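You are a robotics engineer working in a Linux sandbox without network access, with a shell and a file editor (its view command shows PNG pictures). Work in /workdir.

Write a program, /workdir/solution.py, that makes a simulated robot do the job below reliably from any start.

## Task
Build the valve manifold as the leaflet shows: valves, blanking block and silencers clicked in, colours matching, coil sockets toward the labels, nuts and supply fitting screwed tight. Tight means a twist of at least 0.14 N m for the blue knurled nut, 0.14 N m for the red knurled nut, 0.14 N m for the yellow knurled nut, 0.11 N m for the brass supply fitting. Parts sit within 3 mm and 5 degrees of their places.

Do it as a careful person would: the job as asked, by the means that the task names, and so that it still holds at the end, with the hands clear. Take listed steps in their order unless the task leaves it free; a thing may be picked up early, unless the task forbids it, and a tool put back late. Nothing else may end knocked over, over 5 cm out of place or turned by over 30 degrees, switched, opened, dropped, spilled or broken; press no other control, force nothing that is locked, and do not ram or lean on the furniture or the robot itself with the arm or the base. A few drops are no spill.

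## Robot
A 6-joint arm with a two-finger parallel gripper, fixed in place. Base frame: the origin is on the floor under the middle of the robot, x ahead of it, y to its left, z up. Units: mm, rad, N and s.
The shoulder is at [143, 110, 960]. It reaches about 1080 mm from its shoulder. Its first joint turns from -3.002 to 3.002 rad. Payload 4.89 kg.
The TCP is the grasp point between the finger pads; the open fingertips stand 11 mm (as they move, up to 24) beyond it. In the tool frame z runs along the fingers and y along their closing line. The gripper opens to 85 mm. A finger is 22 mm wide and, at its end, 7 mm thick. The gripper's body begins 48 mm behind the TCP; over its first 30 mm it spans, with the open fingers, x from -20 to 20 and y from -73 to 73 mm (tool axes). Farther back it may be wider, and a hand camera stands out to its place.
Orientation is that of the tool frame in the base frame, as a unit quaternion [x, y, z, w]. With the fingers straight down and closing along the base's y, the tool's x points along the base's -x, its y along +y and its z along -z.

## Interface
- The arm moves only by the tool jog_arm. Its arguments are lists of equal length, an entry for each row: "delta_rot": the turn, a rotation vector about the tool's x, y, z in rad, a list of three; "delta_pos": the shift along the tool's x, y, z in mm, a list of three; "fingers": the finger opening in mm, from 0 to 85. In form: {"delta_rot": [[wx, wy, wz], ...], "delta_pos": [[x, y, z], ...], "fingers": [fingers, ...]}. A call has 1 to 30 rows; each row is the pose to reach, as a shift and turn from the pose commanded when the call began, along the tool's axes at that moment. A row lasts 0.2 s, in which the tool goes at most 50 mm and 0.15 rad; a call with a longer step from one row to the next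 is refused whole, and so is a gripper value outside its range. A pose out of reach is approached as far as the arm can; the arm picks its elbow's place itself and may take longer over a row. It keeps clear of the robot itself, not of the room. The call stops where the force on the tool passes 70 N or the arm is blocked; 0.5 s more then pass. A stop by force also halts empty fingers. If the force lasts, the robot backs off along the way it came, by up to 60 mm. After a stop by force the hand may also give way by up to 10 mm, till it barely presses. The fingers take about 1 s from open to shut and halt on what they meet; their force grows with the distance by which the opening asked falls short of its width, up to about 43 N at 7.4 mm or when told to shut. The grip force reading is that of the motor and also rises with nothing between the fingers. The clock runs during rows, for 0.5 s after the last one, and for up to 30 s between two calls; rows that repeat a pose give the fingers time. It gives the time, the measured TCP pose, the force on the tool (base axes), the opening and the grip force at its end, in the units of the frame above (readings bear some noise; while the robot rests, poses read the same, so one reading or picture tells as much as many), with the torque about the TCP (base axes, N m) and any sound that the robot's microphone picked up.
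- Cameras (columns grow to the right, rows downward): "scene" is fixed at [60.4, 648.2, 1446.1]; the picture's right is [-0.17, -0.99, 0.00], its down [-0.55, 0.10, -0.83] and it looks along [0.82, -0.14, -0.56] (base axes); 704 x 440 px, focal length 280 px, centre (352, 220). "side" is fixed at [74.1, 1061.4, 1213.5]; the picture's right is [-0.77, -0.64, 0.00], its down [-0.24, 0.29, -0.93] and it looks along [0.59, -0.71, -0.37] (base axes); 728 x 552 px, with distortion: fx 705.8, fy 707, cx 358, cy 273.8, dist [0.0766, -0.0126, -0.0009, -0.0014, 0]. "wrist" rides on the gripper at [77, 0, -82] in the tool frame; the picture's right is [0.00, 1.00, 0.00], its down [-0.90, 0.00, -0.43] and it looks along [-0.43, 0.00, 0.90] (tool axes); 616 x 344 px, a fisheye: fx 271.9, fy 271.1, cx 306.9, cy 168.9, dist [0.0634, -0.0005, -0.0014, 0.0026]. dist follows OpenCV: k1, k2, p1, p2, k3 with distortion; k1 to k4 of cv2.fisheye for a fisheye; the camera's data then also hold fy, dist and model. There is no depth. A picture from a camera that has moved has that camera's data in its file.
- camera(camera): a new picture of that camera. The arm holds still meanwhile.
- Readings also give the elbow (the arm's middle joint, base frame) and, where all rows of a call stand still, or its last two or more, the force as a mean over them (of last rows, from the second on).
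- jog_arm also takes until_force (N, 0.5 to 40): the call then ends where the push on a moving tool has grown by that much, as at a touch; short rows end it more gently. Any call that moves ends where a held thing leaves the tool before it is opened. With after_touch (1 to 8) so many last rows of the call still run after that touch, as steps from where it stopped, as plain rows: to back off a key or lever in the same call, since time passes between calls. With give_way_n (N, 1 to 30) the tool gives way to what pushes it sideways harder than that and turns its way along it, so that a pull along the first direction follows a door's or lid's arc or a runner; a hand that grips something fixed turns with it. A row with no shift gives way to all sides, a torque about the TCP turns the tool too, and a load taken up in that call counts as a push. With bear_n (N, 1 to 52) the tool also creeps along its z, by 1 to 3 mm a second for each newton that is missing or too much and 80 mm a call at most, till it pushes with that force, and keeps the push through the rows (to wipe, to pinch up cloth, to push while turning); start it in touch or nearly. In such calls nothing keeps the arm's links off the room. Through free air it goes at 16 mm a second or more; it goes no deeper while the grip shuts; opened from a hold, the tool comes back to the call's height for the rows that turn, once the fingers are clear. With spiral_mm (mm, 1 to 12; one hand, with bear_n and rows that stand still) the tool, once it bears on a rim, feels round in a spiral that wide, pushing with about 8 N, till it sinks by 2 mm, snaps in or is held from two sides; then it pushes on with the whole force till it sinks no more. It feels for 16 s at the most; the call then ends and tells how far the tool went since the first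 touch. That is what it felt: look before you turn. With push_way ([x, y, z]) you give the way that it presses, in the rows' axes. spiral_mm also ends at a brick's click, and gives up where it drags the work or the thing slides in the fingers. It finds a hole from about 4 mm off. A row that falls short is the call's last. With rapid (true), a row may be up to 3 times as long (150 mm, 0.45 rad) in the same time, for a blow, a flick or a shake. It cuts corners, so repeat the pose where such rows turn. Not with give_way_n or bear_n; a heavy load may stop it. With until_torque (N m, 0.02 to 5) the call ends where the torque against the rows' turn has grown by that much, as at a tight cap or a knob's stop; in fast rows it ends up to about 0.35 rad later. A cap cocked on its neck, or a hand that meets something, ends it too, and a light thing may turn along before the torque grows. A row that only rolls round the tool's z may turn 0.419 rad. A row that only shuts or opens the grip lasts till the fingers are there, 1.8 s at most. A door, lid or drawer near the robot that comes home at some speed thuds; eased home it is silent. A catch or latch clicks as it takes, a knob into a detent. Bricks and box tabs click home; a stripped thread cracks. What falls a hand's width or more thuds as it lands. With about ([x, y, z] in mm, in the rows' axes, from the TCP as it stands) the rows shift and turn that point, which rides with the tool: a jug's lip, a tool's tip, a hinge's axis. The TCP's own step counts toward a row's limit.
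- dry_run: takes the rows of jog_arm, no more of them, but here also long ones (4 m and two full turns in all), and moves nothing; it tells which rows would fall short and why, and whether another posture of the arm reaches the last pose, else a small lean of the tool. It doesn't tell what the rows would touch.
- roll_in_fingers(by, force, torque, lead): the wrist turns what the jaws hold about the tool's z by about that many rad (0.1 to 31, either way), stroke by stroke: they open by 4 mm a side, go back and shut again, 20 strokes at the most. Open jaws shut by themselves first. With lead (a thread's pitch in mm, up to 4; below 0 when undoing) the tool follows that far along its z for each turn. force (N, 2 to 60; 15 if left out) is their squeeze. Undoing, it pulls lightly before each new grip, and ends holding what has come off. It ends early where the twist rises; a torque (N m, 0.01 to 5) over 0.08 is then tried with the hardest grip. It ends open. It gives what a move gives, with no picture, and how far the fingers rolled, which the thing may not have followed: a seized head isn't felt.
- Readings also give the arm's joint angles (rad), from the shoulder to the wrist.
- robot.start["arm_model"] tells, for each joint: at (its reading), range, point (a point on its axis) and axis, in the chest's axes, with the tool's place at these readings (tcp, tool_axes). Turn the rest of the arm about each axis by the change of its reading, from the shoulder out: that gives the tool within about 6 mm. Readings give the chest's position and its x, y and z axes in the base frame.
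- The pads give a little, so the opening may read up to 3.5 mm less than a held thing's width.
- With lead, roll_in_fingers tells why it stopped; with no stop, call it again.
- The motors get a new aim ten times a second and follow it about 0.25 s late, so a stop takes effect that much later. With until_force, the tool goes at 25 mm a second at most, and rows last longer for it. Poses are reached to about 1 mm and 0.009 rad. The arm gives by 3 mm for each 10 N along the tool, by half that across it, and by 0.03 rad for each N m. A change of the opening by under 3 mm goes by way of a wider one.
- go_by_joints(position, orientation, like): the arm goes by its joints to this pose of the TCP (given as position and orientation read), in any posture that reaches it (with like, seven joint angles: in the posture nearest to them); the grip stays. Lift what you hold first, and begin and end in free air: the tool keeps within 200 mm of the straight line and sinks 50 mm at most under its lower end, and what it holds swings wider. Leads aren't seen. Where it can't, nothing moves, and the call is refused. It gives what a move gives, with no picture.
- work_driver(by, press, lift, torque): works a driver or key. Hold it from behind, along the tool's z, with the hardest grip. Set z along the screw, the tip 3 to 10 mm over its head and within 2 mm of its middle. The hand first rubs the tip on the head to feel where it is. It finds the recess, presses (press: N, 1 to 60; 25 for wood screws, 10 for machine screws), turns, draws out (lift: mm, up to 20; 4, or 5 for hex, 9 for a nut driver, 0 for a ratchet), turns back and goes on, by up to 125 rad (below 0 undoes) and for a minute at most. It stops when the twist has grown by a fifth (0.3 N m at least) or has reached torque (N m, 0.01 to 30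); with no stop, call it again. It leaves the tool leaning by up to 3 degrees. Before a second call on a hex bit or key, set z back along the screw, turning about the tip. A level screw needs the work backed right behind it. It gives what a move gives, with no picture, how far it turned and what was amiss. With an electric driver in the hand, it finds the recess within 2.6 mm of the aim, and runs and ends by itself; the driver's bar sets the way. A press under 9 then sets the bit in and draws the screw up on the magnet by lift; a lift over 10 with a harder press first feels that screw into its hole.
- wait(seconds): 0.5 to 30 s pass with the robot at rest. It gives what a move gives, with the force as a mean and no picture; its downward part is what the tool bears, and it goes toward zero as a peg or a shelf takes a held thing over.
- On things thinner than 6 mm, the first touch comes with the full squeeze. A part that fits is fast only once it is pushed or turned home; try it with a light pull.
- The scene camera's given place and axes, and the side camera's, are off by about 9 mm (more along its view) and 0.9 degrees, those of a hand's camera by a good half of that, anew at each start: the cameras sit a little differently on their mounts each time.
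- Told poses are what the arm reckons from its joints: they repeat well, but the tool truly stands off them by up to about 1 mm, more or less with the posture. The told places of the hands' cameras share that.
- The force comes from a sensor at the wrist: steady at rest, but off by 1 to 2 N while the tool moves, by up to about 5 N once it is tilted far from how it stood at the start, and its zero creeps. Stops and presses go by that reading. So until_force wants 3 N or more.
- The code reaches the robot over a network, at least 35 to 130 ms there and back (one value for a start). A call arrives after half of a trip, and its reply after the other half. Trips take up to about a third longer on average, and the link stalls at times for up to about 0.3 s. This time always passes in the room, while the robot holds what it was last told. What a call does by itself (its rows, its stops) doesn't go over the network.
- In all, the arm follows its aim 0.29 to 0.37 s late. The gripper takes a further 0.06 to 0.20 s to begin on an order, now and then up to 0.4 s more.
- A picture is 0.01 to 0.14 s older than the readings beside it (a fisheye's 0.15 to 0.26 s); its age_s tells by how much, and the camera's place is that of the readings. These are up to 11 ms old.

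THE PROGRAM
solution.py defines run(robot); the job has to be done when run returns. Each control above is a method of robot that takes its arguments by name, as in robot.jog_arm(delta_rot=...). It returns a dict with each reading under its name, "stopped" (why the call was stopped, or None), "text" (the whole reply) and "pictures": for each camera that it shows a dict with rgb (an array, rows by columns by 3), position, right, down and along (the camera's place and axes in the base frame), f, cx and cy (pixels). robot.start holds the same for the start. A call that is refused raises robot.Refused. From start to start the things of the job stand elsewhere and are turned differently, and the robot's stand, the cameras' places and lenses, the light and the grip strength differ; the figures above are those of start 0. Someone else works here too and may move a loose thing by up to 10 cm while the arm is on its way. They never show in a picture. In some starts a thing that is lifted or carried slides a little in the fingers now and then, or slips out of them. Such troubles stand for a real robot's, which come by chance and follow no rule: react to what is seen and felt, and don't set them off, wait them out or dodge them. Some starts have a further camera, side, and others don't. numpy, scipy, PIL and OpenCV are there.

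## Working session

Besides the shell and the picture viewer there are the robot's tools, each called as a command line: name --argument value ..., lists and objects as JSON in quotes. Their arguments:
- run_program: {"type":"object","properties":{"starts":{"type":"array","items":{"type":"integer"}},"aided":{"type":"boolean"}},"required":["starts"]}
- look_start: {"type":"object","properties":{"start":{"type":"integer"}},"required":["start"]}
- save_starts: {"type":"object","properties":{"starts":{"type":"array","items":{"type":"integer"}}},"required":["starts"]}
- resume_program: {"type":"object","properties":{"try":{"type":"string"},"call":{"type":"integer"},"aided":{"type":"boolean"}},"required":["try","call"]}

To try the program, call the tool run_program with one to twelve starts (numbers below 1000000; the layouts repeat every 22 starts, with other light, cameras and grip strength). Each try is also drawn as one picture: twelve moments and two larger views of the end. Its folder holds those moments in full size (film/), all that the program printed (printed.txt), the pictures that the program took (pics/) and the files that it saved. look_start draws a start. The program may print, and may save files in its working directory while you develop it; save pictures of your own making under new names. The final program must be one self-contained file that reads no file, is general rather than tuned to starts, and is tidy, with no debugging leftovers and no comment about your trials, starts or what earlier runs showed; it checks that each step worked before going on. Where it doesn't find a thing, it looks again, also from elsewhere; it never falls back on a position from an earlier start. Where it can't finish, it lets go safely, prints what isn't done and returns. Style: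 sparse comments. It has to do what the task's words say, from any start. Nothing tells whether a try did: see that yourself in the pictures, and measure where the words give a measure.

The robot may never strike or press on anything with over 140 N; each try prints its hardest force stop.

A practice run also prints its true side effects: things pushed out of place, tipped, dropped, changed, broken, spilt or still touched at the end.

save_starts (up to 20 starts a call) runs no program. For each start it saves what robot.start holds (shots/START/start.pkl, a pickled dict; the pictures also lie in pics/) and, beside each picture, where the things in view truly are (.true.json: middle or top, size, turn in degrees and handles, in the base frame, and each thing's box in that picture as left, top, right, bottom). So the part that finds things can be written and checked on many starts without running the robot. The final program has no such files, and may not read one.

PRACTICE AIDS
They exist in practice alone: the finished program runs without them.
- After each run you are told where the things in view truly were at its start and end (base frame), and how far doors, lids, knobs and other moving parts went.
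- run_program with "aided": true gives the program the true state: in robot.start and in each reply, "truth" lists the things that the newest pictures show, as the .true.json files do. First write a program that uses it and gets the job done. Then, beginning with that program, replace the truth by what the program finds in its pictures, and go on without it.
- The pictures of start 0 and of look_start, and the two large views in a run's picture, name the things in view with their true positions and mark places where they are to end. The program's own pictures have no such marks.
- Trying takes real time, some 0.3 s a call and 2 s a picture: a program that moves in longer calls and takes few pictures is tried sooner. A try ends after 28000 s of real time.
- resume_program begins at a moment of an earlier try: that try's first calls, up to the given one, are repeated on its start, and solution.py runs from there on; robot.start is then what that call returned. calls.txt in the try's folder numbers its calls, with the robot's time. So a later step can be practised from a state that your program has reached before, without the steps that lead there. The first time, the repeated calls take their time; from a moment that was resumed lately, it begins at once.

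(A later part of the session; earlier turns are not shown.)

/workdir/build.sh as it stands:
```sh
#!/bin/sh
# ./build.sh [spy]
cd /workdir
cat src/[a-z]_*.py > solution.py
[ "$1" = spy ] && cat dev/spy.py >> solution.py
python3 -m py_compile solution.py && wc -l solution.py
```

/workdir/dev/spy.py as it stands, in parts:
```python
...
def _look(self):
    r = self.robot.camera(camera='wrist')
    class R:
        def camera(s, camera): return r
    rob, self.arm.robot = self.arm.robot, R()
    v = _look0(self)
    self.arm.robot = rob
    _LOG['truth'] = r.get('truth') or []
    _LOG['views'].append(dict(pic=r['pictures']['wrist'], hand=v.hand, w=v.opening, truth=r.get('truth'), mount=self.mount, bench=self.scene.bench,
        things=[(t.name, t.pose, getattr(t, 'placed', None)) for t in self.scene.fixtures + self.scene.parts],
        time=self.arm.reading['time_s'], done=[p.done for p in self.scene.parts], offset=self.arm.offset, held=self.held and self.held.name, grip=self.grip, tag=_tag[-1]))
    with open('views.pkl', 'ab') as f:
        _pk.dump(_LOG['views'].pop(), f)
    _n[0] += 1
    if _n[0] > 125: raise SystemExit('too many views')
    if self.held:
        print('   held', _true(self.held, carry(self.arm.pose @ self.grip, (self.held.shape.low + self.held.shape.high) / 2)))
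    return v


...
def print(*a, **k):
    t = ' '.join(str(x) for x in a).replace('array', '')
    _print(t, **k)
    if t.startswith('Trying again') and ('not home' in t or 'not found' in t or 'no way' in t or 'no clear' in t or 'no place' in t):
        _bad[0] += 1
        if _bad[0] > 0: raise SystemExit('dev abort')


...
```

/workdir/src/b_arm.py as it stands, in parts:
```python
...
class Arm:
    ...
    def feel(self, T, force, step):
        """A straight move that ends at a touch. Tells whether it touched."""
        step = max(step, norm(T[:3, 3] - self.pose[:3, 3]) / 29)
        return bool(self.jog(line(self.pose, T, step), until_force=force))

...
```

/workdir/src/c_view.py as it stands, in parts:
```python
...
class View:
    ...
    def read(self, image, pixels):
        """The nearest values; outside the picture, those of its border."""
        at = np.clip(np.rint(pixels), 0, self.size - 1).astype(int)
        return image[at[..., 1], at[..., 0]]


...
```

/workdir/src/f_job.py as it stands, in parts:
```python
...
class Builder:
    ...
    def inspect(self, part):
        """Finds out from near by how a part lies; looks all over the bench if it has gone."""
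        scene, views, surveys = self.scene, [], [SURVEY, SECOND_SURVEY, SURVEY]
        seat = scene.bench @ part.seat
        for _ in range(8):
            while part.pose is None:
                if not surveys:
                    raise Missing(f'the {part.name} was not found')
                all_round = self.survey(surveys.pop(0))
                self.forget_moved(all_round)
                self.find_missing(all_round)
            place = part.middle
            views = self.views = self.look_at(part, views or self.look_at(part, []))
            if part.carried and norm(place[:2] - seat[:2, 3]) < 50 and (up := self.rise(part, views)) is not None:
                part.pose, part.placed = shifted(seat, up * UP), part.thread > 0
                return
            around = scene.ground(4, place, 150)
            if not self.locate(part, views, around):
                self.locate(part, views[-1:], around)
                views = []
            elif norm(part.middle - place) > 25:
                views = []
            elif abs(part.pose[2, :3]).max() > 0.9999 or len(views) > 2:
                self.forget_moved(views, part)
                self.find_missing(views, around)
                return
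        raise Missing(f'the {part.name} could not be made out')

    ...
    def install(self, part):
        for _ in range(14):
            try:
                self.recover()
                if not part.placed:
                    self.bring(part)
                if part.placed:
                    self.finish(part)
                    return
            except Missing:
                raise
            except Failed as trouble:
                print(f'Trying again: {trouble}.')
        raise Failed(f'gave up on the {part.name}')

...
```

```bash
cd /workdir; cat runs/023_start17/printed.txt
```

```text
[v2 t735] blue nut: [481.8 247.3 746. ] yaw 0.0 tilt 0.0 TRUE-est [ 0.2 -1.3 -0. ] yaw 86.0 tilt 0 cpu 0.5
   fit ('tilt 0', ([-0., -0., 27.]), 22.0, 36.0, ([656., 308., 830.]), 'tilt 0', []) cpu 1.0
   hover 0.41 0.2
   took [481.7 247.4 746. ] yaw 0.0 tilt 0.0 TRUE-est [ 0.3 -1.4 -0. ] yaw 86.0 tilt 0 21.7
   held TRUE-est [ 1.  -0.8  0. ] yaw 85.0 tilt 0
   slide [-0.36  4.07  0.58]
   deck [-0.24  0.5   0.  ] 0.84
   press 5 [ 0.1 -0.5  1.1] [] True
   roll 5.76 it has come off its thread and is still held [656.4 307.5 863.8] pop
   roll 18.85 None [656.6 307.3 859.7] None
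   roll 3.142 it has come off its thread and is still held [656.8 308.4 859.2] None
   roll 10.228 it has come off its thread and is still held [655.8 307.9 857.5] None
   roll 0.0 the twist at the wrist rose to the torque asked for [656.6 308.  857.6] snap
   home blue nut 0.1 []
   guide blue nut 1 [3.25 0.67 0.44]
   guide blue nut 2 [-0.36  0.62  0.59]
[v8 t988] red nut: [432.3  -1.4 746. ] yaw 0.0 tilt 0.0 TRUE-est [ 0.7 -0.6 -0. ] yaw -84.0 tilt 0 cpu 0.4
   fit ('tilt 0', ([-0.,  0., 27.]), 22.0, 36.0, ([656., 260., 830.]), 'tilt 0', []) cpu 1.4
   hover 0.45 0.1
   took [432.3  -1.4 746. ] yaw 0.0 tilt 0.0 TRUE-est [ 0.7 -0.6 -0. ] yaw -84.0 tilt 0 21.7
   held TRUE-est [ 0.1 -0.5 -0.2] yaw -69.0 tilt 0
   slide [-0.59  3.52  0.63]
   deck [-0.18  0.11  0.  ] 0.85
   press 5 [-0.1 -0.1  0.5] [] True
   roll 7.295 it has come off its thread and is still held [656.9 260.2 863.7] pop
   roll 17.104 None [656.9 260.4 860. ] None
   roll 6.283 it has come off its thread and is still held [656.2 260.3 858.1] None
   roll 7.086 the twist at the wrist rose to the torque asked for [656.3 259.6 856.3] snap
   home red nut 0.1 []
   guide red nut 1 [3.36 0.56 0.57]
   guide red nut 2 [0.22 0.55 0.7 ]
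[v14 t1227] yellow nut: [446.3 -94.  746. ] yaw 0.0 tilt 0.0 TRUE-est [ 0.7 -1.  -0. ] yaw 70.0 tilt 0 cpu 0.4
   fit ('tilt 0', ([-0.,  0., 27.]), 22.0, 36.0, ([656., 212., 830.]), 'tilt 0', []) cpu 1.1
   hover 0.49 0.4
   took [446.4 -93.9 746. ] yaw 0.0 tilt 0.0 TRUE-est [ 0.6 -1.1 -0. ] yaw 70.0 tilt 0 21.7
   held TRUE-est [ 0.2 -1.5  0.2] yaw 100.0 tilt 1
   slide [-0.54  2.9   0.61]
   deck [-0.06 -0.05  0.  ] 0.82
   press 5 [-0.  -0.1  0.9] [] True
   roll 18.151 None [657.1 211.4 862.2] pop
   roll 15.708 None [656.9 211.9 858.3] snap
   roll 3.944 the twist at the wrist rose to the torque asked for [656.7 211.7 856.3] None
   home yellow nut 0.2 []
   guide yellow nut 1 [3.38 0.62 0.36]
   guide yellow nut 2 [-0.16  0.65  0.47]
   home blue valve 0.2 []
   home red valve -0.1 []
   home yellow valve 0.2 []
   home blanking block 0.2 []
   home rear silencer -0.3 []
   home front silencer 0.3 []
   guide supply fitting 3 [0.65 0.62 0.43]
   guide blue valve 3 [1.29 0.62 0.04]
   guide red valve 3 [ 1.09  0.59 -0.02]
   guide yellow valve 3 [ 0.12  0.59 -0.01]
   guide blanking block 3 [0.26 0.65 0.  ]
   guide rear silencer 3 [0.18 0.62 0.72]
   guide front silencer 3 [0.33 0.61 0.68]
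   guide coil for the blue valve 3 [0.86 0.5  0.48]
   guide coil for the red valve 3 [0.61 0.49 0.44]
   guide coil for the yellow valve 3 [0.36 0.57 0.48]
   guide blue nut 3 [-2.11  0.75  0.57]
   guide red nut 3 [-0.06  0.58  0.56]
   guide yellow nut 3 [0.35 0.6  0.39]
The manifold is built.
```

```bash
cd /workdir && sed -i 's/for _ in range(8):\n            if arm.feel/X/' src/f_job.py && python3 - <<'E'
p='/workdir/src/f_job.py'; s=open(p).read()
s=s.replace("        for _ in range(8):\n            if arm.feel(self.scene.overhead","        for _ in range(14):\n            if arm.feel(self.scene.overhead")
open(p,'w').write(s)
p='/workdir/dev/spy.py'; s=open(p).read()
s=s.replace("_n[0] > 125","_n[0] > 170").replace("_bad[0] > 0","_bad[0] > 2")
open(p,'w').write(s)
E
./build.sh spy; rm -rf runs/01[5-8]*/pics runs/02[0-2]*/pics
```

```text
1702 solution.py
```

run_program --starts '[2,10,11,15,19,6]' --aided true

```text
start 2: the program ran to its end; ended at 1518 s after 442 calls; force stops 0; side effects: none; picture: runs/024_start2/film.png
truly, at the start (base frame, mm): black solenoid coil middle [898.0, -77.0, 754.0], turned -145.0 degrees; black solenoid coil middle [632.0, -2.0, 758.0], turned -111.0 degrees; black solenoid coil middle [793.0, 169.0, 754.0], turned 175.0 degrees; blue air valve middle [644.0, 550.0, 776.0], turned 3.0 degrees; blue knurled nut middle [888.0, -157.0, 746.0], turned 70.0 degrees; red air valve middle [568.0, 367.0, 772.0], turned -39.0 degrees; red knurled nut middle [582.0, -178.0, 746.0], turned 83.0 degrees; yellow air valve middle [558.0, 275.0, 772.0], turned -32.0 degrees; yellow knurled nut middle [549.0, 139.0, 746.0], turned -167.0 degrees; grey blanking block middle [772.0, 480.0, 749.0], turned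 132.0 degrees; bronze silencer middle [605.0, 70.0, 761.0], turned -48.0 degrees; bronze silencer middle [701.0, 15.0, 765.0], turned -121.0 degrees; brass supply fitting middle [794.0, -2.0, 751.0], turned 90.0 degrees; white fitting block middle [555.0, -5.0, 749.0], turned -90.0 degrees; cream coil tray middle [690.0, -55.0, 745.0], turned -90.0 degrees
truly, at the end (base frame, mm): black solenoid coil middle [702.0, 259.0, 816.0], turned -91.0 degrees; black solenoid coil middle [702.0, 211.0, 816.0], turned -91.0 degrees; black solenoid coil middle [702.0, 307.0, 816.0], turned -91.0 degrees; blue air valve middle [695.0, 307.0, 808.0], turned -91.0 degrees; blue knurled nut middle [707.0, 307.0, 836.0], turned 86.0 degrees; red air valve middle [695.0, 259.0, 808.0], turned -91.0 degrees; red knurled nut middle [707.0, 259.0, 836.0], turned 87.0 degrees; yellow air valve middle [695.0, 211.0, 808.0], turned -91.0 degrees; yellow knurled nut middle [707.0, 211.0, 836.0], turned 175.0 degrees; grey blanking block middle [695.0, 163.0, 785.0], turned -90.0 degrees; bronze silencer middle [675.0, 113.0, 785.0], turned -56.0 degrees; bronze silencer middle [715.0, 113.0, 785.0], turned -106.0 degrees; brass supply fitting middle [695.0, 359.0, 783.0], turned -120.0 degrees; cream coil tray middle [690.0, -55.0, 745.0], turned -90.0 degrees; white fitting block middle [555.0, -5.0, 749.0], turned -90.0 degrees; leaflet middle [965.0, 186.0, 873.0], turned -86.0 degrees
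t 0 cpu 0.7
   fit ('tilt 0', ([-0.,  0., 27.]), 22.0, 36.0, ([706., 259., 830.]), 'tilt 0', []) cpu 1.3
   hover 0.32 0.3
   took [ 581.6 -177.5  746. ] yaw 0.0 tilt 0.0 TRUE-est [ 0.4 -0.5 -0. ] yaw 83.0 tilt 0 21.6
   held TRUE-est [ 0.6 -0.4 -0.5] yaw 113.0 tilt 0
   slide [-0.6   3.81  0.55]
   deck [-0.31  0.29  0.  ] 0.67
   press 5 [ 0.4 -0.   1.1] [] True
   roll 5.585 it has come off its thread and is still held [706.6 260.  863.8] pop
   roll 18.85 None [706.1 259.7 859.5] None
   roll 6.283 it has come off its thread and is still held [707.  259.4 857.9] None
   roll 0.0 it has come off its thread and is still held [706.9 259.9 858. ] None
   roll 7.069 the twist at the wrist rose to the torque asked for [706.6 259.2 856.6] snap
   home red nut 0.7 []
   guide red nut 1 [3.32 0.48 0.5 ]
   guide red nut 2 [-1.44  0.49  0.5 ]
[v91 t1219] yellow nut: [548.6 138.9 746. ] yaw 0.0 tilt 0.0 TRUE-est [ 0.4  0.1 -0. ] yaw -167.0 tilt 0 cpu 0.5
   fit ('tilt 0', ([-0.,  0., 27.]), 22.0, 36.0, ([706., 211., 830.]), 'tilt 0', []) cpu 1.2
   hover 0.44 0.3
   took [548.4 139.  746. ] yaw 0.0 tilt 0.0 TRUE-est [ 0.6  0.  -0. ] yaw -167.0 tilt 0 21.3
   held TRUE-est [ 0.6 -0.8 -0.2] yaw -167.0 tilt 0
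   slide [-0.8   3.08  0.59]
   deck [-0.35 -0.12  0.  ] 0.76
   press 5 [-0.1  0.4  1. ] [] True
   roll 5.585 it has come off its thread and is still held [706.4 211.9 863.3] pop
   roll 18.85 None [706.5 211.4 860.1] None
   roll 12.741 it has come off its thread and is still held [705.9 211.4 857.6] None
   roll 0.663 the twist at the wrist rose to the torque asked for [706.5 211.4 857.5] snap
   home yellow nut 0.5 []
   guide yellow nut 1 [2.7  0.51 0.53]
   guide yellow nut 2 [-1.27  0.58  0.56]
   home blue valve 0.7 []
   home red valve 0.9 []
   home yellow valve 0.6 []
   home blanking block 0.9 []
   home rear silencer 0.8 []
   home front silencer 0.5 []
   guide supply fitting 3 [0.37 0.52 0.35]
   guide blue valve 3 [0.61 0.53 0.02]
   guide red valve 3 [ 0.74  0.54 -0.03]
   guide yellow valve 3 [ 0.26  0.5  -0.06]
   guide blanking block 3 [0.01 0.53 0.02]
   guide rear silencer 3 [-0.1   0.55  0.64]
   guide front silencer 3 [-0.54  0.57  0.69]
   guide coil for the blue valve 3 [-0.28  0.4   0.5 ]
   guide coil for the red valve 3 [0.7  0.47 0.49]
   guide coil for the yellow valve 3 [0.6  0.5  0.48]
   guide blue nut 3 [-0.41  0.57  0.58]
   guide red nut 3 [-1.24  0.7   0.48]
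   guide yellow nut 3 [-0.43  0.61  0.52]
The manifold is built.

start 10: the program ran to its end; ended at 1573 s after 480 calls; force stops 0; side effects: none; picture: runs/024_start10/film.png
truly, at the start (base frame, mm): black solenoid coil middle [561.0, 241.0, 754.0], turned 70.0 degrees; black solenoid coil middle [531.0, 161.0, 754.0], turned -77.0 degrees; black solenoid coil middle [955.0, -85.0, 754.0], turned -148.0 degrees; blue air valve middle [644.0, 434.0, 752.0], turned 157.0 degrees; blue knurled nut middle [541.0, 13.0, 746.0], turned -104.0 degrees; red air valve middle [576.0, 462.0, 772.0], turned -40.0 degrees; red knurled nut middle [703.0, 58.0, 750.0], turned -177.0 degrees; yellow air valve middle [668.0, 775.0, 772.0], turned -35.0 degrees; yellow knurled nut middle [609.0, 343.0, 746.0], turned -34.0 degrees; grey blanking block middle [566.0, 568.0, 749.0], turned 108.0 degrees; bronze silencer middle [657.0, 288.0, 761.0], turned 13.0 degrees; bronze silencer middle [740.0, 87.0, 765.0], turned -91.0 degrees; brass supply fitting middle [802.0, -74.0, 754.0], turned -66.0 degrees
truly, at the end (base frame, mm): black solenoid coil middle [752.0, 407.0, 816.0], turned -91.0 degrees; black solenoid coil middle [752.0, 359.0, 816.0], turned -91.0 degrees; black solenoid coil middle [752.0, 311.0, 816.0], turned -90.0 degrees; blue air valve middle [745.0, 407.0, 808.0], turned -90.0 degrees; blue knurled nut middle [757.0, 407.0, 836.0], turned -81.0 degrees; red air valve middle [745.0, 359.0, 808.0], turned -91.0 degrees; red knurled nut middle [757.0, 359.0, 836.0], turned -168.0 degrees; yellow air valve middle [745.0, 311.0, 808.0], turned -90.0 degrees; yellow knurled nut middle [757.0, 311.0, 836.0], turned -36.0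 degrees; grey blanking block middle [745.0, 263.0, 785.0], turned -90.0 degrees; bronze silencer middle [725.0, 213.0, 785.0], turned -2.0 degrees; bronze silencer middle [765.0, 213.0, 785.0], turned -92.0 degrees; brass supply fitting middle [745.0, 459.0, 783.0], turned -84.0 degrees; cream coil tray middle [750.0, 55.0, 745.0], turned -91.0 degrees; white fitting block middle [605.0, 95.0, 749.0], turned -90.0 degrees; leaflet middle [1003.0, 376.0, 873.0], turned -89.0 degrees
.8 856.7] snap
   home blue nut -0.0 []
   guide blue nut 1 [3.1  0.58 0.56]
   guide blue nut 2 [-0.43  0.56  0.63]
[v90 t1056] red nut: [703.3  58.2 750. ] yaw 0.0 tilt 0.0 TRUE-est [-0.3 -0.2 -0. ] yaw -177.0 tilt 0 cpu 0.6
   fit ('tilt 0', ([-0.,  0., 27.]), 22.0, 36.0, ([758., 359., 830.]), 'tilt 0', []) cpu 1.4
   hover 0.35 0.9
   took [703.1  57.9 750. ] yaw 0.0 tilt 0.0 TRUE-est [-0.1  0.1 -0. ] yaw -177.0 tilt 0 22.1
   held TRUE-est [-0.6  0.9 -0.3] yaw -147.0 tilt 0
   slide [0.3  4.46 0.54]
   deck [0.   0.24 0.  ] 0.7
   press 5 [-0.3 -0.4  1. ] [] True
   roll 18.5 None [757.7 357.9 860.9] pop
   roll 9.425 it has come off its thread and is still held [758.6 359.1 859.2] None
   roll 9.861 the twist at the wrist rose to the torque asked for [758.4 358.7 856.8] None
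   home red nut -0.1 []
   guide red nut 1 [3.53 0.47 0.62]
   guide red nut 2 [-0.1   0.52  0.81]
[v96 t1278] yellow nut: [610.2 342.5 746. ] yaw 0.0 tilt 0.0 TRUE-est [-1.2  0.5 -0. ] yaw -34.0 tilt 0 cpu 0.5
   fit ('tilt 0', ([-0., -0., 27.]), 22.0, 36.0, ([758., 311., 830.]), 'tilt 0', []) cpu 1.2
   hover 0.50 0.2
   took [610.2 342.4 746. ] yaw 0.0 tilt 0.0 TRUE-est [-1.2  0.6 -0. ] yaw -34.0 tilt 0 21.6
   held TRUE-est [-0.3  0.6 -0.4] yaw -19.0 tilt 0
   slide [-0.3   4.03  0.61]
   deck [-0.27  0.21  0.  ] 0.74
   press 5 [ 0.1 -0.3  1.2] [] True
   roll 2.967 it has come off its thread and is still held [757.7 310.7 864. ] pop
   roll 18.85 None [758.9 310.  861.8] None
   roll 15.708 None [758.4 310.7 857.5] snap
   roll 0.332 the twist at the wrist rose to the torque asked for [758.1 310.5 857.7] None
   home yellow nut -0.1 []
   guide yellow nut 1 [3.12 0.55 0.39]
   guide yellow nut 2 [0.81 0.55 0.59]
   home blue valve -0.3 []
   home red valve 0.0 []
   home yellow valve -0.3 []
   home blanking block 0.1 []
   home rear silencer -0.1 []
   home front silencer 0.0 []
   guide supply fitting 3 [0.56 0.55 0.39]
   guide blue valve 3 [0.94 0.56 0.02]
   guide red valve 3 [ 0.6   0.54 -0.02]
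   guide yellow valve 3 [ 0.38  0.52 -0.04]
   guide blanking block 3 [-0.08  0.55 -0.02]
   guide rear silencer 3 [-0.21  0.56  0.72]
   guide front silencer 3 [-0.38  0.59  0.72]
   guide coil for the blue valve 3 [0.01 0.42 0.48]
   guide coil for the red valve 3 [0.49 0.45 0.42]
   guide coil for the yellow valve 3 [0.68 0.48 0.43]
   guide blue nut 3 [-1.    0.79  0.49]
   guide red nut 3 [-0.69  0.55  0.78]
   guide yellow nut 3 [-0.19  0.61  0.59]
The manifold is built.

start 11: the program ran to its end; ended at 1710 s after 514 calls; force stops 0; side effects: none; picture: runs/024_start11/film.png
truly, at the start (base frame, mm): black solenoid coil middle [364.0, -799.0, 758.0], turned 133.0 degrees; black solenoid coil middle [191.0, -981.0, 754.0], turned -76.0 degrees; black solenoid coil middle [152.0, -925.0, 754.0], turned -128.0 degrees; blue air valve middle [328.0, -561.0, 772.0], turned -44.0 degrees; blue knurled nut middle [293.0, -454.0, 746.0], turned 158.0 degrees; red air valve middle [599.0, -594.0, 752.0], turned -59.0 degrees; red knurled nut middle [319.0, -669.0, 752.0], turned -83.0 degrees; yellow air valve middle [441.0, -433.0, 772.0], turned -16.0 degrees; yellow knurled nut middle [371.0, -875.0, 746.0], turned 23.0 degrees; grey blanking block middle [741.0, -553.0, 749.0], turned 140.0 degrees; bronze silencer middle [364.0, -471.0, 761.0], turned 22.0 degrees; bronze silencer middle [48.0, -739.0, 761.0], turned 151.0 degrees; brass supply fitting middle [391.0, -394.0, 754.0], turned 56.0 degrees; white fitting block middle [177.0, -679.0, 749.0], turned -135.0 degrees
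truly, at the end (base frame, mm): black solenoid coil middle [502.0, -562.0, 816.0], turned -135.0 degrees; black solenoid coil middle [467.0, -596.0, 816.0], turned -136.0 degrees; black solenoid coil middle [434.0, -630.0, 816.0], turned -136.0 degrees; blue air valve middle [497.0, -557.0, 808.0], turned -136.0 degrees; blue knurled nut middle [505.0, -566.0, 836.0], turned 154.0 degrees; red air valve middle [463.0, -591.0, 808.0], turned -136.0 degrees; red knurled nut middle [471.0, -600.0, 836.0], turned -149.0 degrees; yellow air valve middle [429.0, -625.0, 808.0], turned -136.0 degrees; yellow knurled nut middle [437.0, -634.0, 836.0], turned -24.0 degrees; grey blanking block middle [395.0, -659.0, 785.0], turned -135.0 degrees; bronze silencer middle [374.0, -708.0, 785.0], turned 22.0 degrees; bronze silencer middle [345.0, -680.0, 785.0], turned -179.0 degrees; brass supply fitting middle [533.0, -520.0, 783.0], turned 55.0 degrees; cream coil tray middle [270.0, -819.0, 745.0], turned -136.0 degrees; white fitting block middle [177.0, -679.0, 749.0], turned -135.0 degrees; leaflet middle [565.0, -854.0, 873.0], turned -138.0 degrees
p
   roll 9.844 the twist at the wrist rose to the torque asked for [ 505.2 -564.5  856.8] None
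   home blue nut -0.1 []
   guide blue nut 1 [4.19 0.59 0.58]
   guide blue nut 2 [-0.81  0.49  0.61]
[v108 t1141] red nut: [ 318.8 -667.3  752.1] yaw 0.0 tilt 0.0 TRUE-est [ 0.2 -1.7 -0.1] yaw -83.0 tilt 0 cpu 0.8
   fit ('tilt 15', ([-8.,  8., 25.]), 22.0, 36.0, ([ 471., -598.,  830.]), 'tilt 15', []) cpu 7.5
   hover 0.43 0.3
   took [ 318.8 -667.2  752.1] yaw 0.0 tilt 0.0 TRUE-est [ 0.2 -1.8 -0.1] yaw -83.0 tilt 0 21.4
   held TRUE-est [-0.2 -1.3  0.1] yaw -129.0 tilt 1
   slide [0.08 1.7  0.62]
   deck [ 0.04 -0.21  0.  ] 0.74
   press 5 [0.1 0.  0.9] [] True
   roll 14.835 it has come off its thread and is still held [ 471.  -598.2  862.3] pop
   roll 18.85 None [ 471.5 -599.   857.8] snap
   roll 4.503 the twist at the wrist rose to the torque asked for [ 471.4 -598.4  856.8] None
   home red nut 0.0 []
   guide red nut 1 [-0.33  0.41  0.7 ]
[v113 t1375] yellow nut: [ 370.7 -873.5  746.1] yaw 0.0 tilt 0.0 TRUE-est [ 0.3 -1.5 -0.1] yaw 23.0 tilt 0 cpu 0.5
   fit ('tilt 15', ([ 0., -0., 28.]), 22.0, 36.0, ([ 437., -632.,  830.]), 'tilt 15', []) cpu 3.6
   hover 0.49 0.5
   took [ 370.8 -873.5  746.1] yaw 0.0 tilt 0.0 TRUE-est [ 0.2 -1.5 -0.1] yaw 23.0 tilt 0 21.4
   held TRUE-est [-0.5 -1.3  0.2] yaw -7.0 tilt 0
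   slide [-0.31  0.95  0.59]
   deck [-0.1  -0.31  0.  ] 0.79
   press 5 [-0.1  0.5  0.6] ['pop'] True
   roll 18.326 None [ 438.  -632.9  861.6] None
   roll 15.708 None [ 437.6 -632.9  858.6] snap
   roll 8.866 the twist at the wrist rose to the torque asked for [ 437.3 -632.7  855.9] None
   home yellow nut -0.2 []
   guide yellow nut 1 [3.13 0.56 0.36]
   guide yellow nut 2 [-0.18  0.6   0.39]
   home blue valve -0.1 []
   home red valve -0.1 []
   home yellow valve -0.2 []
   home blanking block 0.1 []
   home rear silencer -0.1 []
   home front silencer -0.1 []
   guide supply fitting 3 [0.24 0.57 0.44]
   guide blue valve 3 [0.94 0.58 0.04]
   guide red valve 3 [ 0.86  0.58 -0.02]
   guide yellow valve 3 [ 0.74  0.53 -0.02]
   guide blanking block 3 [0.33 0.63 0.  ]
   guide rear silencer 3 [0.32 0.63 0.72]
   guide front silencer 3 [0.54 0.62 0.74]
   guide coil for the blue valve 3 [0.27 0.46 0.51]
   guide coil for the red valve 3 [0.77 0.5  0.47]
   guide coil for the yellow valve 3 [0.67 0.51 0.5 ]
   guide blue nut 3 [-0.74  0.61  0.5 ]
   guide red nut 3 [-0.49  0.55  0.7 ]
   guide yellow nut 3 [0.07 0.58 0.52]
The manifold is built.

start 15: the program ran to its end; ended at 1478 s after 418 calls; force stops 0; side effects: none; picture: runs/024_start15/film.png
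truly, at the start (base frame, mm): black solenoid coil middle [755.0, -80.0, 754.0], turned -136.0 degrees; black solenoid coil middle [468.0, 247.0, 754.0], turned 82.0 degrees; black solenoid coil middle [840.0, 151.0, 754.0], turned -88.0 degrees; blue air valve middle [515.0, 373.0, 772.0], turned 57.0 degrees; blue knurled nut middle [469.0, 26.0, 746.0], turned 6.0 degrees; red air valve middle [488.0, 645.0, 772.0], turned -42.0 degrees; red knurled nut middle [493.0, 113.0, 746.0], turned -138.0 degrees; yellow air valve middle [602.0, 399.0, 772.0], turned -37.0 degrees; yellow knurled nut middle [557.0, 531.0, 746.0], turned -135.0 degrees; grey blanking block middle [503.0, 554.0, 749.0], turned 166.0 degrees; bronze silencer middle [591.0, 339.0, 761.0], turned 124.0 degrees; bronze silencer middle [767.0, 317.0, 748.0], turned -105.0 degrees; brass supply fitting middle [539.0, 267.0, 754.0], turned 112.0 degrees; white fitting block middle [555.0, 145.0, 749.0], turned -90.0 degrees; cream coil tray middle [690.0, 95.0, 745.0], turned -90.0 degrees
truly, at the end (base frame, mm): black solenoid coil middle [702.0, 409.0, 816.0], turned -91.0 degrees; black solenoid coil middle [702.0, 361.0, 816.0], turned -90.0 degrees; black solenoid coil middle [702.0, 457.0, 816.0], turned -91.0 degrees; blue air valve middle [695.0, 457.0, 808.0], turned -91.0 degrees; blue knurled nut middle [707.0, 457.0, 836.0], turned 25.0 degrees; red air valve middle [695.0, 409.0, 808.0], turned -91.0 degrees; red knurled nut middle [707.0, 409.0, 836.0], turned -129.0 degrees; yellow air valve middle [695.0, 361.0, 808.0], turned -91.0 degrees; yellow knurled nut middle [707.0, 361.0, 836.0], turned 174.0 degrees; grey blanking block middle [695.0, 313.0, 785.0], turned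 -90.0 degrees; bronze silencer middle [675.0, 263.0, 785.0], turned 124.0 degrees; bronze silencer middle [715.0, 263.0, 785.0], turned 4.0 degrees; brass supply fitting middle [695.0, 509.0, 783.0], turned 127.0 degrees; cream coil tray middle [690.0, 95.0, 745.0], turned -90.0 degrees; white fitting block middle [555.0, 145.0, 749.0], turned -90.0 degrees; leaflet middle [919.0, 435.0, 873.0], turned -99.0 degrees
t 0', ([-0.,  0., 27.]), 22.0, 36.0, ([708., 410., 830.]), 'tilt 0', []) cpu 1.0
   hover 0.44 0.3
   took [494.  113.7 746. ] yaw 0.0 tilt 0.0 TRUE-est [-1.  -0.7 -0. ] yaw -138.0 tilt 0 21.6
   held TRUE-est [-0.4 -0.2 -0.2] yaw -108.0 tilt 0
   slide [-0.25  3.53  0.52]
   deck [-0.18  0.36  0.  ] 0.78
   press 5 [ 0.3 -0.3  1.1] ['pop'] True
   roll 18.5 None [708.2 409.7 861. ] None
   roll 12.566 it has come off its thread and is still held [708.  409.6 859.8] None
   roll 6.65 the twist at the wrist rose to the torque asked for [708.4 409.5 857.2] snap
   home red nut 1.1 []
   guide red nut 1 [3.04 0.59 0.46]
   guide red nut 2 [-0.56  0.55  0.71]
[v80 t1150] yellow nut: [557.5 531.8 746. ] yaw 0.0 tilt 0.0 TRUE-est [-0.5 -0.8 -0. ] yaw -135.0 tilt 0 cpu 0.5
   fit ('tilt 0', ([-0., -0., 27.]), 22.0, 36.0, ([708., 362., 830.]), 'tilt 0', []) cpu 1.2
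   hover 0.00 0.4
Trying again: the yellow nut is not where it was.
[v85 t1176] yellow nut: [479.1 577.4 746. ] yaw 0.0 tilt 0.0 TRUE-est [-1.1 -0.4 -0. ] yaw -146.0 tilt 0 cpu 1.0
   fit ('tilt 0', ([-0., -0., 27.]), 22.0, 36.0, ([708., 362., 830.]), 'tilt 0', []) cpu 1.0
   hover 0.47 0.4
   took [478.9 577.4 746. ] yaw 0.0 tilt 0.0 TRUE-est [-0.9 -0.4 -0. ] yaw -146.0 tilt 0 21.6
   held TRUE-est [-1.   0.1 -0.3] yaw -162.0 tilt 1
   slide [0.05 2.5  0.57]
   deck [0.08 0.18 0.  ] 0.83
   press 5 [-0.1 -0.4  0.8] ['pop'] True
   roll 18.5 None [708.7 361.5 860.7] None
   roll 12.566 it has come off its thread and is still held [707.8 361.7 858.8] None
   roll 6.65 the twist at the wrist rose to the torque asked for [708.2 361.4 856.8] snap
   home yellow nut 0.8 []
   guide yellow nut 1 [3.31 0.61 0.32]
   guide yellow nut 2 [-0.29  0.64  0.43]
   home blue valve 0.9 []
   home red valve 1.1 []
   home yellow valve 0.8 []
   home blanking block 1.1 []
   home rear silencer 1.0 []
   home front silencer 1.0 []
   guide supply fitting 3 [0.67 0.65 0.43]
   guide blue valve 3 [1.22 0.58 0.05]
   guide red valve 3 [ 1.17  0.64 -0.01]
   guide yellow valve 3 [ 0.56  0.62 -0.04]
   guide blanking block 3 [0.05 0.68 0.01]
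   guide rear silencer 3 [-0.17  0.64  0.76]
   guide front silencer 3 [-0.14  0.63  0.74]
   guide coil for the blue valve 3 [0.78 0.49 0.51]
   guide coil for the red valve 3 [1.15 0.49 0.48]
   guide coil for the yellow valve 3 [0.72 0.57 0.5 ]
   guide blue nut 3 [-0.49  0.66  0.46]
   guide red nut 3 [-0.    0.61  0.62]
   guide yellow nut 3 [-0.17  0.61  0.42]
The manifold is built.

start 19: the program crashed; ended at 1052 s after 329 calls; force stops 0; side effects: none; picture: runs/024_start19/film.png
truly, at the start (base frame, mm): black solenoid coil middle [302.0, -494.0, 754.0], turned -120.0 degrees; black solenoid coil middle [485.0, -210.0, 754.0], turned -74.0 degrees; black solenoid coil middle [301.0, -401.0, 754.0], turned -133.0 degrees; blue air valve middle [857.0, 104.0, 772.0], turned 68.0 degrees; blue knurled nut middle [439.0, -673.0, 746.0], turned -46.0 degrees; red air valve middle [1020.0, -8.0, 772.0], turned -94.0 degrees; red knurled nut middle [770.0, -291.0, 750.0], turned 160.0 degrees; yellow air valve middle [547.0, -177.0, 772.0], turned -145.0 degrees; yellow knurled nut middle [613.0, -215.0, 746.0], turned -65.0 degrees; grey blanking block middle [831.0, -269.0, 749.0], turned -137.0 degrees; bronze silencer middle [579.0, -254.0, 761.0], turned 171.0 degrees; bronze silencer middle [653.0, -190.0, 761.0], turned -158.0 degrees; brass supply fitting middle [399.0, -274.0, 754.0], turned 126.0 degrees; white weighing cup middle [757.0, 460.0, 930.0], turned -45.0 degrees; yellow screw cup middle [672.0, 544.0, 930.0], turned -45.0 degrees
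truly, at the end (base frame, mm): black solenoid coil middle [681.0, -312.0, 816.0], turned -135.0 degrees; black solenoid coil middle [749.0, -244.0, 817.0], turned -136.0 degrees; black solenoid coil middle [715.0, -278.0, 816.0], turned -135.0 degrees; blue air valve middle [744.0, -239.0, 809.0], turned -136.0 degrees; blue knurled nut middle [753.0, -248.0, 837.0], turned -16.0 degrees; red air valve middle [710.0, -273.0, 808.0], turned -135.0 degrees; red knurled nut middle [770.0, -291.0, 750.0], turned 160.0 degrees; yellow air valve middle [676.0, -307.0, 808.0], turned -135.0 degrees; yellow knurled nut middle [613.0, -215.0, 746.0], turned -65.0 degrees; grey blanking block middle [642.0, -341.0, 785.0], turned -135.0 degrees; bronze silencer middle [593.0, -362.0, 785.0], turned 171.0 degrees; bronze silencer middle [621.0, -390.0, 785.0], turned -173.0 degrees; brass supply fitting middle [781.0, -202.0, 783.0], turned 156.0 degrees; black valve tray middle [859.0, -60.0, 745.0], turned -135.0 degrees; leaflet middle [918.0, -450.0, 873.0], turned -123.0 degrees; white fitting block middle [424.0, -361.0, 749.0], turned -135.0 degrees
-0.1] yaw -135.0 tilt 0
   slide [ 2.61 11.22  0.46]
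   deck [0.11 0.17 0.  ] 0.79
   press 5 [-0.1 -0.1  0.3] [] True
   guide coil for the red valve 1 [-1.    0.46  0.72]
[v63 t598] coil for the yellow valve: [ 307.4 -496.8  754. ] yaw -119.7 tilt 0.0 TRUE-est [-1.   0.3 -0. ] yaw -120.0 tilt 0 cpu 0.5
   fit ('tilt 0', ([-0., -0., 35.]), 24.0, 38.0, ([ 685., -316.,  802.]), 'tilt 0', []) cpu 0.2
   hover 0.60 0.4
   took [ 307.5 -496.8  754. ] yaw -119.7 tilt 0.0 TRUE-est [-1.2  0.3 -0. ] yaw -120.0 tilt 0 24.0
   held TRUE-est [-1.2  0.5  0.3] yaw -135.0 tilt 1
   slide [-0.39  0.62  0.6 ]
   deck [0.04 0.3  0.  ] 0.88
   press 5 [-0.  -0.2  0.3] [] True
   guide coil for the yellow valve 1 [-0.5   0.62  0.73]
[v68 t641] blue nut: [ 439.6 -673.9  746. ] yaw 0.0 tilt 0.0 TRUE-est [-0.6  0.9 -0. ] yaw -46.0 tilt 0 cpu 0.3
   fit ('tilt 0', ([-0.,  0., 27.]), 22.0, 36.0, ([ 753., -248.,  830.]), 'tilt 0', []) cpu 0.9
   hover 0.43 0.5
   took [ 439.6 -673.6  746. ] yaw 0.0 tilt 0.0 TRUE-est [-0.6  0.6 -0. ] yaw -46.0 tilt 0 22.0
   held TRUE-est [-0.9  0.5  0.2] yaw -1.0 tilt 0
   slide [-0.04  1.68  0.51]
   deck [-0.08  0.08  0.  ] 0.77
   press 5 [-0.4  0.2  1. ] [] True
   roll 8.901 it has come off its thread and is still held [ 753.  -249.1  863.6] pop
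   roll 18.85 None [ 752.2 -248.2  861.2] None
   roll 10.263 it has come off its thread and is still held [ 753.1 -248.8  857.6] None
   roll 5.341 the twist at the wrist rose to the torque asked for [ 753.7 -248.1  858.1] snap
   home blue nut -0.1 []
   guide blue nut 1 [3.38 0.5  0.5 ]
   guide blue nut 2 [-0.77  0.49  0.66]
[v75 t939] red nut: [ 770.2 -291.1  748.6] yaw -114.0 tilt 15.3 TRUE-est [-0.2  0.1  1.4] yaw 160.0 tilt 47 cpu 2.1
   fit None cpu 0.0
Trying again: no way to take hold of the red nut.
[v78 t975] red nut: [ 771.1 -292.   750.1] yaw -115.2 tilt 8.5 TRUE-est [-1.1  1.  -0.1] yaw 160.0 tilt 47 cpu 2.3
   fit None cpu 0.0
   move ('tilt 7', ([ 3., 11., 25.]), 22.0, 36.0, ([ 655., -132.,  743.]), 'tilt 15', []) cpu 3.2
   hover 0.13 0.7
Trying again: the fingers met something on their way to the red nut.
[v82 t1016] red nut: [ 770.6 -291.6  748.8] yaw -111.9 tilt 9.9 TRUE-est [-0.6  0.6  1.2] yaw 160.0 tilt 47 cpu 2.3
   fit None cpu 0.0
Trying again: no way to take hold of the red nut.
[v85 t1052] red nut: [ 770.4 -291.4  748.6] yaw -115.4 tilt 14.1 TRUE-est [-0.4  0.4  1.4] yaw 160.0 tilt 47 cpu 2.4
   fit None cpu 0.0
Trying again: no way to take hold of the red nut.
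dev abort

start 6: the program ran to its end; ended at 252 s after 121 calls; force stops 0; side effects: supply fitting on the floor; picture: runs/024_start6/film.png
truly, at the start (base frame, mm): black solenoid coil middle [592.0, 3.0, 754.0], turned -37.0 degrees; black solenoid coil middle [733.0, 144.0, 758.0], turned 99.0 degrees; black solenoid coil middle [804.0, 113.0, 757.0], turned -3.0 degrees; blue air valve middle [876.0, 547.0, 772.0], turned -166.0 degrees; blue knurled nut middle [623.0, -70.0, 746.0], turned -162.0 degrees; red air valve middle [811.0, 727.0, 772.0], turned -90.0 degrees; red knurled nut middle [880.0, 254.0, 746.0], turned 1.0 degrees; yellow air valve middle [878.0, 463.0, 772.0], turned 151.0 degrees; yellow knurled nut middle [690.0, 193.0, 746.0], turned 158.0 degrees; grey blanking block middle [658.0, 420.0, 749.0], turned 68.0 degrees; bronze silencer middle [723.0, 7.0, 765.0], turned -12.0 degrees; bronze silencer middle [814.0, -83.0, 765.0], turned 147.0 degrees; brass supply fitting middle [675.0, 363.0, 754.0], turned -163.0 degrees
truly, at the end (base frame, mm): black solenoid coil middle [592.0, 3.0, 754.0], turned -37.0 degrees; black solenoid coil middle [733.0, 144.0, 758.0], turned 99.0 degrees; black solenoid coil middle [804.0, 113.0, 757.0], turned -3.0 degrees; blue air valve middle [876.0, 547.0, 772.0], turned -166.0 degrees; blue knurled nut middle [623.0, -70.0, 746.0], turned -162.0 degrees; red air valve middle [811.0, 727.0, 772.0], turned -90.0 degrees; red knurled nut middle [880.0, 254.0, 746.0], turned 1.0 degrees; yellow air valve middle [878.0, 463.0, 772.0], turned 151.0 degrees; yellow knurled nut middle [690.0, 193.0, 746.0], turned 158.0 degrees; grey blanking block middle [658.0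, 420.0, 749.0], turned 68.0 degrees; bronze silencer middle [723.0, 7.0, 765.0], turned -12.0 degrees; bronze silencer middle [814.0, -83.0, 765.0], turned 147.0 degrees; brass supply fitting middle [-113.0, 456.0, 11.0], turned -97.0 degrees; leaflet middle [1073.0, 268.0, 873.0], turned -100.0 degrees; black valve tray middle [750.0, 565.0, 745.0], turned -90.0 degrees; white fitting block middle [655.0, 45.0, 749.0], turned -90.0 degrees
missing [] cpu 25.0
[v14 t73] supply fitting: [675.9 363.1 756. ] yaw 0.0 tilt 0.0 TRUE-est [-0.9 -0.1 -0.5] yaw -163.0 tilt 0 cpu 0.7
   fit ('tilt 0', ([-0., -0., 37.]), 22.0, 36.0, ([796., 409., 768.]), 'tilt 0', []) cpu 0.4
   hover 0.00 0.3
Trying again: the supply fitting is not where it was.
[v19 t96] supply fitting: [589.4 369.  751. ] yaw -94.0 tilt 90.0 TRUE-est [-0.9  0.1  0. ] yaw -94.0 tilt 90 cpu 0.9
   fit ('tilt 45', ([ 0., 16., 32.]), 22.0, 36.0, ([796., 409., 768.]), 'tilt 45', []) cpu 2.7
   hover 0.50 0.5
   took [589.4 369.2 751. ] yaw -94.8 tilt 90.0 TRUE-est [-0.9 -0.   0. ] yaw -94.0 tilt 90 21.7
Trying again: the part slipped out of the fingers.
Stopped: the supply fitting was not found.
Not done: supply fitting, blue valve, red valve, yellow valve, blanking block, rear silencer, front silencer, coil for the blue valve, coil for the red valve, coil for the yellow valve, blue nut, red nut, yellow nut.
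```

```bash
cd /workdir; grep -E "Trying|move|spiral|left out|press (6|16)" runs/024_start{2,10,11,15,19}/printed.txt | cut -c5-210; grep -B3 -A3 "2.61 11.22" runs/024_start19/printed.txt; sed -n 28,60p runs/024_start6/calls.txt | tr '\n' ';'
```

```text
/024_start2/printed.txt:   move ('tilt 0', ([ 0., 19., 16.]), 22.0, 36.0, ([710., -80., 755.]), 'tilt 0', []) cpu 0.1
/024_start2/printed.txt:Trying again: the blue valve did not go in.
/024_start2/printed.txt:   spiral [ 0.3  0.6 -0. ] ['snap'] stopped in row 3: it sank and bears again, or is held from two sides; the commanded pose is now the measured one [-0.5, 0.1, 1.3]
/024_start2/printed.txt:   press 6 [ 0.3  0.6 -0. ] ['snap'] True
/024_start2/printed.txt:Trying again: the part slipped out of the fingers.
/024_start10/printed.txt:Trying again: the part slipped out of the fingers.
/024_start10/printed.txt:   move ('tilt 60', ([ 0., 18.,  6.]), 22.0, 36.0, ([620., -72., 751.]), 'tilt 30', []) cpu 0.2
/024_start10/printed.txt:   spiral [-1.  -0.6  1.6] [] stopped in row 3: it sank and bears again, or is held from two sides; the commanded pose is now the measured one [0.4, -0.3, 0.6]
/024_start10/printed.txt:   press 6 [-1.  -0.6  1.6] [] True
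/024_start10/printed.txt:   move ('tilt 45', ([-18.,   0.,  23.]), 64.0, 78.0, ([586., -80., 740.]), 'tilt 45', []) cpu 0.9
/024_start10/printed.txt:   spiral [0.5 0.  0.1] ['snap'] stopped in row 3: it sank and bears again, or is held from two sides; the commanded pose is now the measured one [1.1, 0.0, 1.0]
/024_start10/printed.txt:   press 6 [0.5 0.  0.1] ['snap'] True
/024_start10/printed.txt:   move ('tilt 15', ([ -0., -12.,  33.]), 24.0, 38.0, ([606., 460., 740.]), 'tilt 15', []) cpu 0.1
/024_start10/printed.txt:Trying again: the part slipped out of the fingers.
/024_start11/printed.txt:   move ('tilt 0', ([-13.,   0.,  13.]), 64.0, 78.0, ([ 300., -572.,  752.]), 'tilt 0', []) cpu 0.8
/024_start11/printed.txt:Trying again: the part slipped out of the fingers.
/024_start11/printed.txt:   move ('tilt 4', ([13.,  0., 13.]), 64.0, 78.0, ([ 300., -572.,  752.]), 'tilt 0', []) cpu 2.2
/024_start11/printed.txt:   move ('tilt 45', ([14.,  0., 27.]), 64.0, 78.0, ([ 294., -561.,  740.]), 'tilt 45', []) cpu 0.1
/024_start11/printed.txt:Trying again: the coil for the blue valve is not where it was.
/024_start11/printed.txt:Trying again: the part slipped out of the fingers.
/024_start11/printed.txt:   move ('tilt 45', ([-15.,  -5.,  -1.]), 40.0, 54.0, ([ 400., -460.,  752.]), 'tilt 45', []) cpu 0.2
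/024_start11/printed.txt:   move ('tilt 45', ([17., -5., 31.]), 40.0, 54.0, ([ 407., -448.,  740.]), 'tilt 45', []) cpu 0.1
/024_start11/printed.txt:   move ('tilt 15', ([-11.,  -5.,  31.]), 40.0, 54.0, ([ 294., -561.,  740.]), 'tilt 15', []) cpu 0.1
/024_start11/printed.txt:   move ('tilt 15', ([-0., -5., 32.]), 24.0, 38.0, ([ 294., -561.,  740.]), 'tilt 15', []) cpu 0.1
/024_start15/printed.txt:   spiral [ 0.5 -0.5  0.2] ['snap'] stopped in row 3: it sank and bears again, or is held from two sides; the commanded pose is now the measured one [0.6, -0.1, 1.5]
/024_start15/printed.txt:   press 6 [ 0.5 -0.5  0.2] ['snap'] True
/024_start15/printed.txt:   move ('tilt 0', ([ 0., 21., 29.]), 15.0, 29.0, ([570., 455., 748.]), 'tilt 0', []) cpu 0.1
/024_start15/printed.txt:   spiral [-0.4 -0.5  0.6] ['snap'] stopped in row 3: it sank and bears again, or is held from two sides; the commanded pose is now the measured one [1.7, 0.9, 0.5]
/024_start15/printed.txt:   press 6 [-0.4 -0.5  0.6] ['snap'] True
/024_start15/printed.txt:   spiral [ 0.  -0.5  0.2] ['snap'] stopped in row 3: it sank and bears again, or is held from two sides; the commanded pose is now the measured one [0.8, -0.3, 0.6]
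/024_start15/printed.txt:   press 6 [ 0.  -0.5  0.2] ['snap'] True
/024_start15/printed.txt:   spiral [-0.8 -0.5  3.4] [] stopped in row 3: it sank and bears again, or is held from two sides; the commanded pose is now the measured one [1.1, -0.5, 0.6]
/024_start15/printed.txt:   press 6 [-0.8 -0.5  3.4] [] True
/024_start15/printed.txt:Trying again: the yellow nut is not where it was.
/024_start19/printed.txt:   press 16 [ 0.2 -0.1 -0.3] ['snap'] True
/024_start19/printed.txt:   move ('tilt 15', ([-0., -5., 33.]), 24.0, 38.0, ([ 655., -103.,  740.]), 'tilt 15', []) cpu 0.1
/024_start19/printed.txt:   press 16 [ 0.1 -0.6  0.3] ['snap'] True
/024_start19/printed.txt:   spiral [-0.4  0.2 -0.4] ['snap'] stopped in row 3: it sank and bears again, or is held from two sides; the commanded pose is now the measured one [0.9, 0.0, 1.6]
/024_start19/printed.txt:   press 6 [-0.4  0.2 -0.4] ['snap'] True
/024_start19/printed.txt:Trying again: no way to take hold of the red nut.
/024_start19/printed.txt:   move ('tilt 7', ([ 3., 11., 25.]), 22.0, 36.0, ([ 655., -132.,  743.]), 'tilt 15', []) cpu 3.2
/024_start19/printed.txt:Trying again: the fingers met something on their way to the red nut.
/024_start19/printed.txt:Trying again: no way to take hold of the red nut.
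/024_start19/printed.txt:Trying again: no way to take hold of the red nut.
   hover 0.56 0.1
   took [ 305.2 -405.2  754. ] yaw -133.7 tilt 0.0 TRUE-est [-0.5  0.8 -0. ] yaw -133.0 tilt 0 24.0
   held TRUE-est [-0.5  0.3 -0.1] yaw -135.0 tilt 0
   slide [ 2.61 11.22  0.46]
   deck [0.11 0.17 0.  ] 0.79
   press 5 [-0.1 -0.1  0.3] [] True
   guide coil for the red valve 1 [-1.    0.46  0.72]
28 73.1 s camera;29 79.1 s jog_arm;30 79.2 s camera;31 81.9 s jog_arm;32 82.0 s camera;33 86.7 s jog_arm;34 86.7 s camera;35 91.8 s jog_arm;36 91.8 s camera;37 96.5 s jog_arm;38 96.5 s camera;39 105.5 s jog_arm;40 105.5 s camera;41 107.0 s jog_arm;42 108.2 s jog_arm;43 109.4 s jog_arm;44 112.2 s jog_arm;45 114.6 s jog_arm;46 117.2 s jog_arm;47 119.7 s wait;48 123.0 s jog_arm;49 123.1 s camera;50 127.8 s jog_arm;51 127.8 s camera;52 133.5 s jog_arm;53 136.4 s jog_arm;54 136.4 s camera;55 139.3 s jog_arm;56 139.3 s camera;57 141.8 s jog_arm;58 141.8 s camera;59 144.7 s jog_arm;60 144.8 s camera;
```

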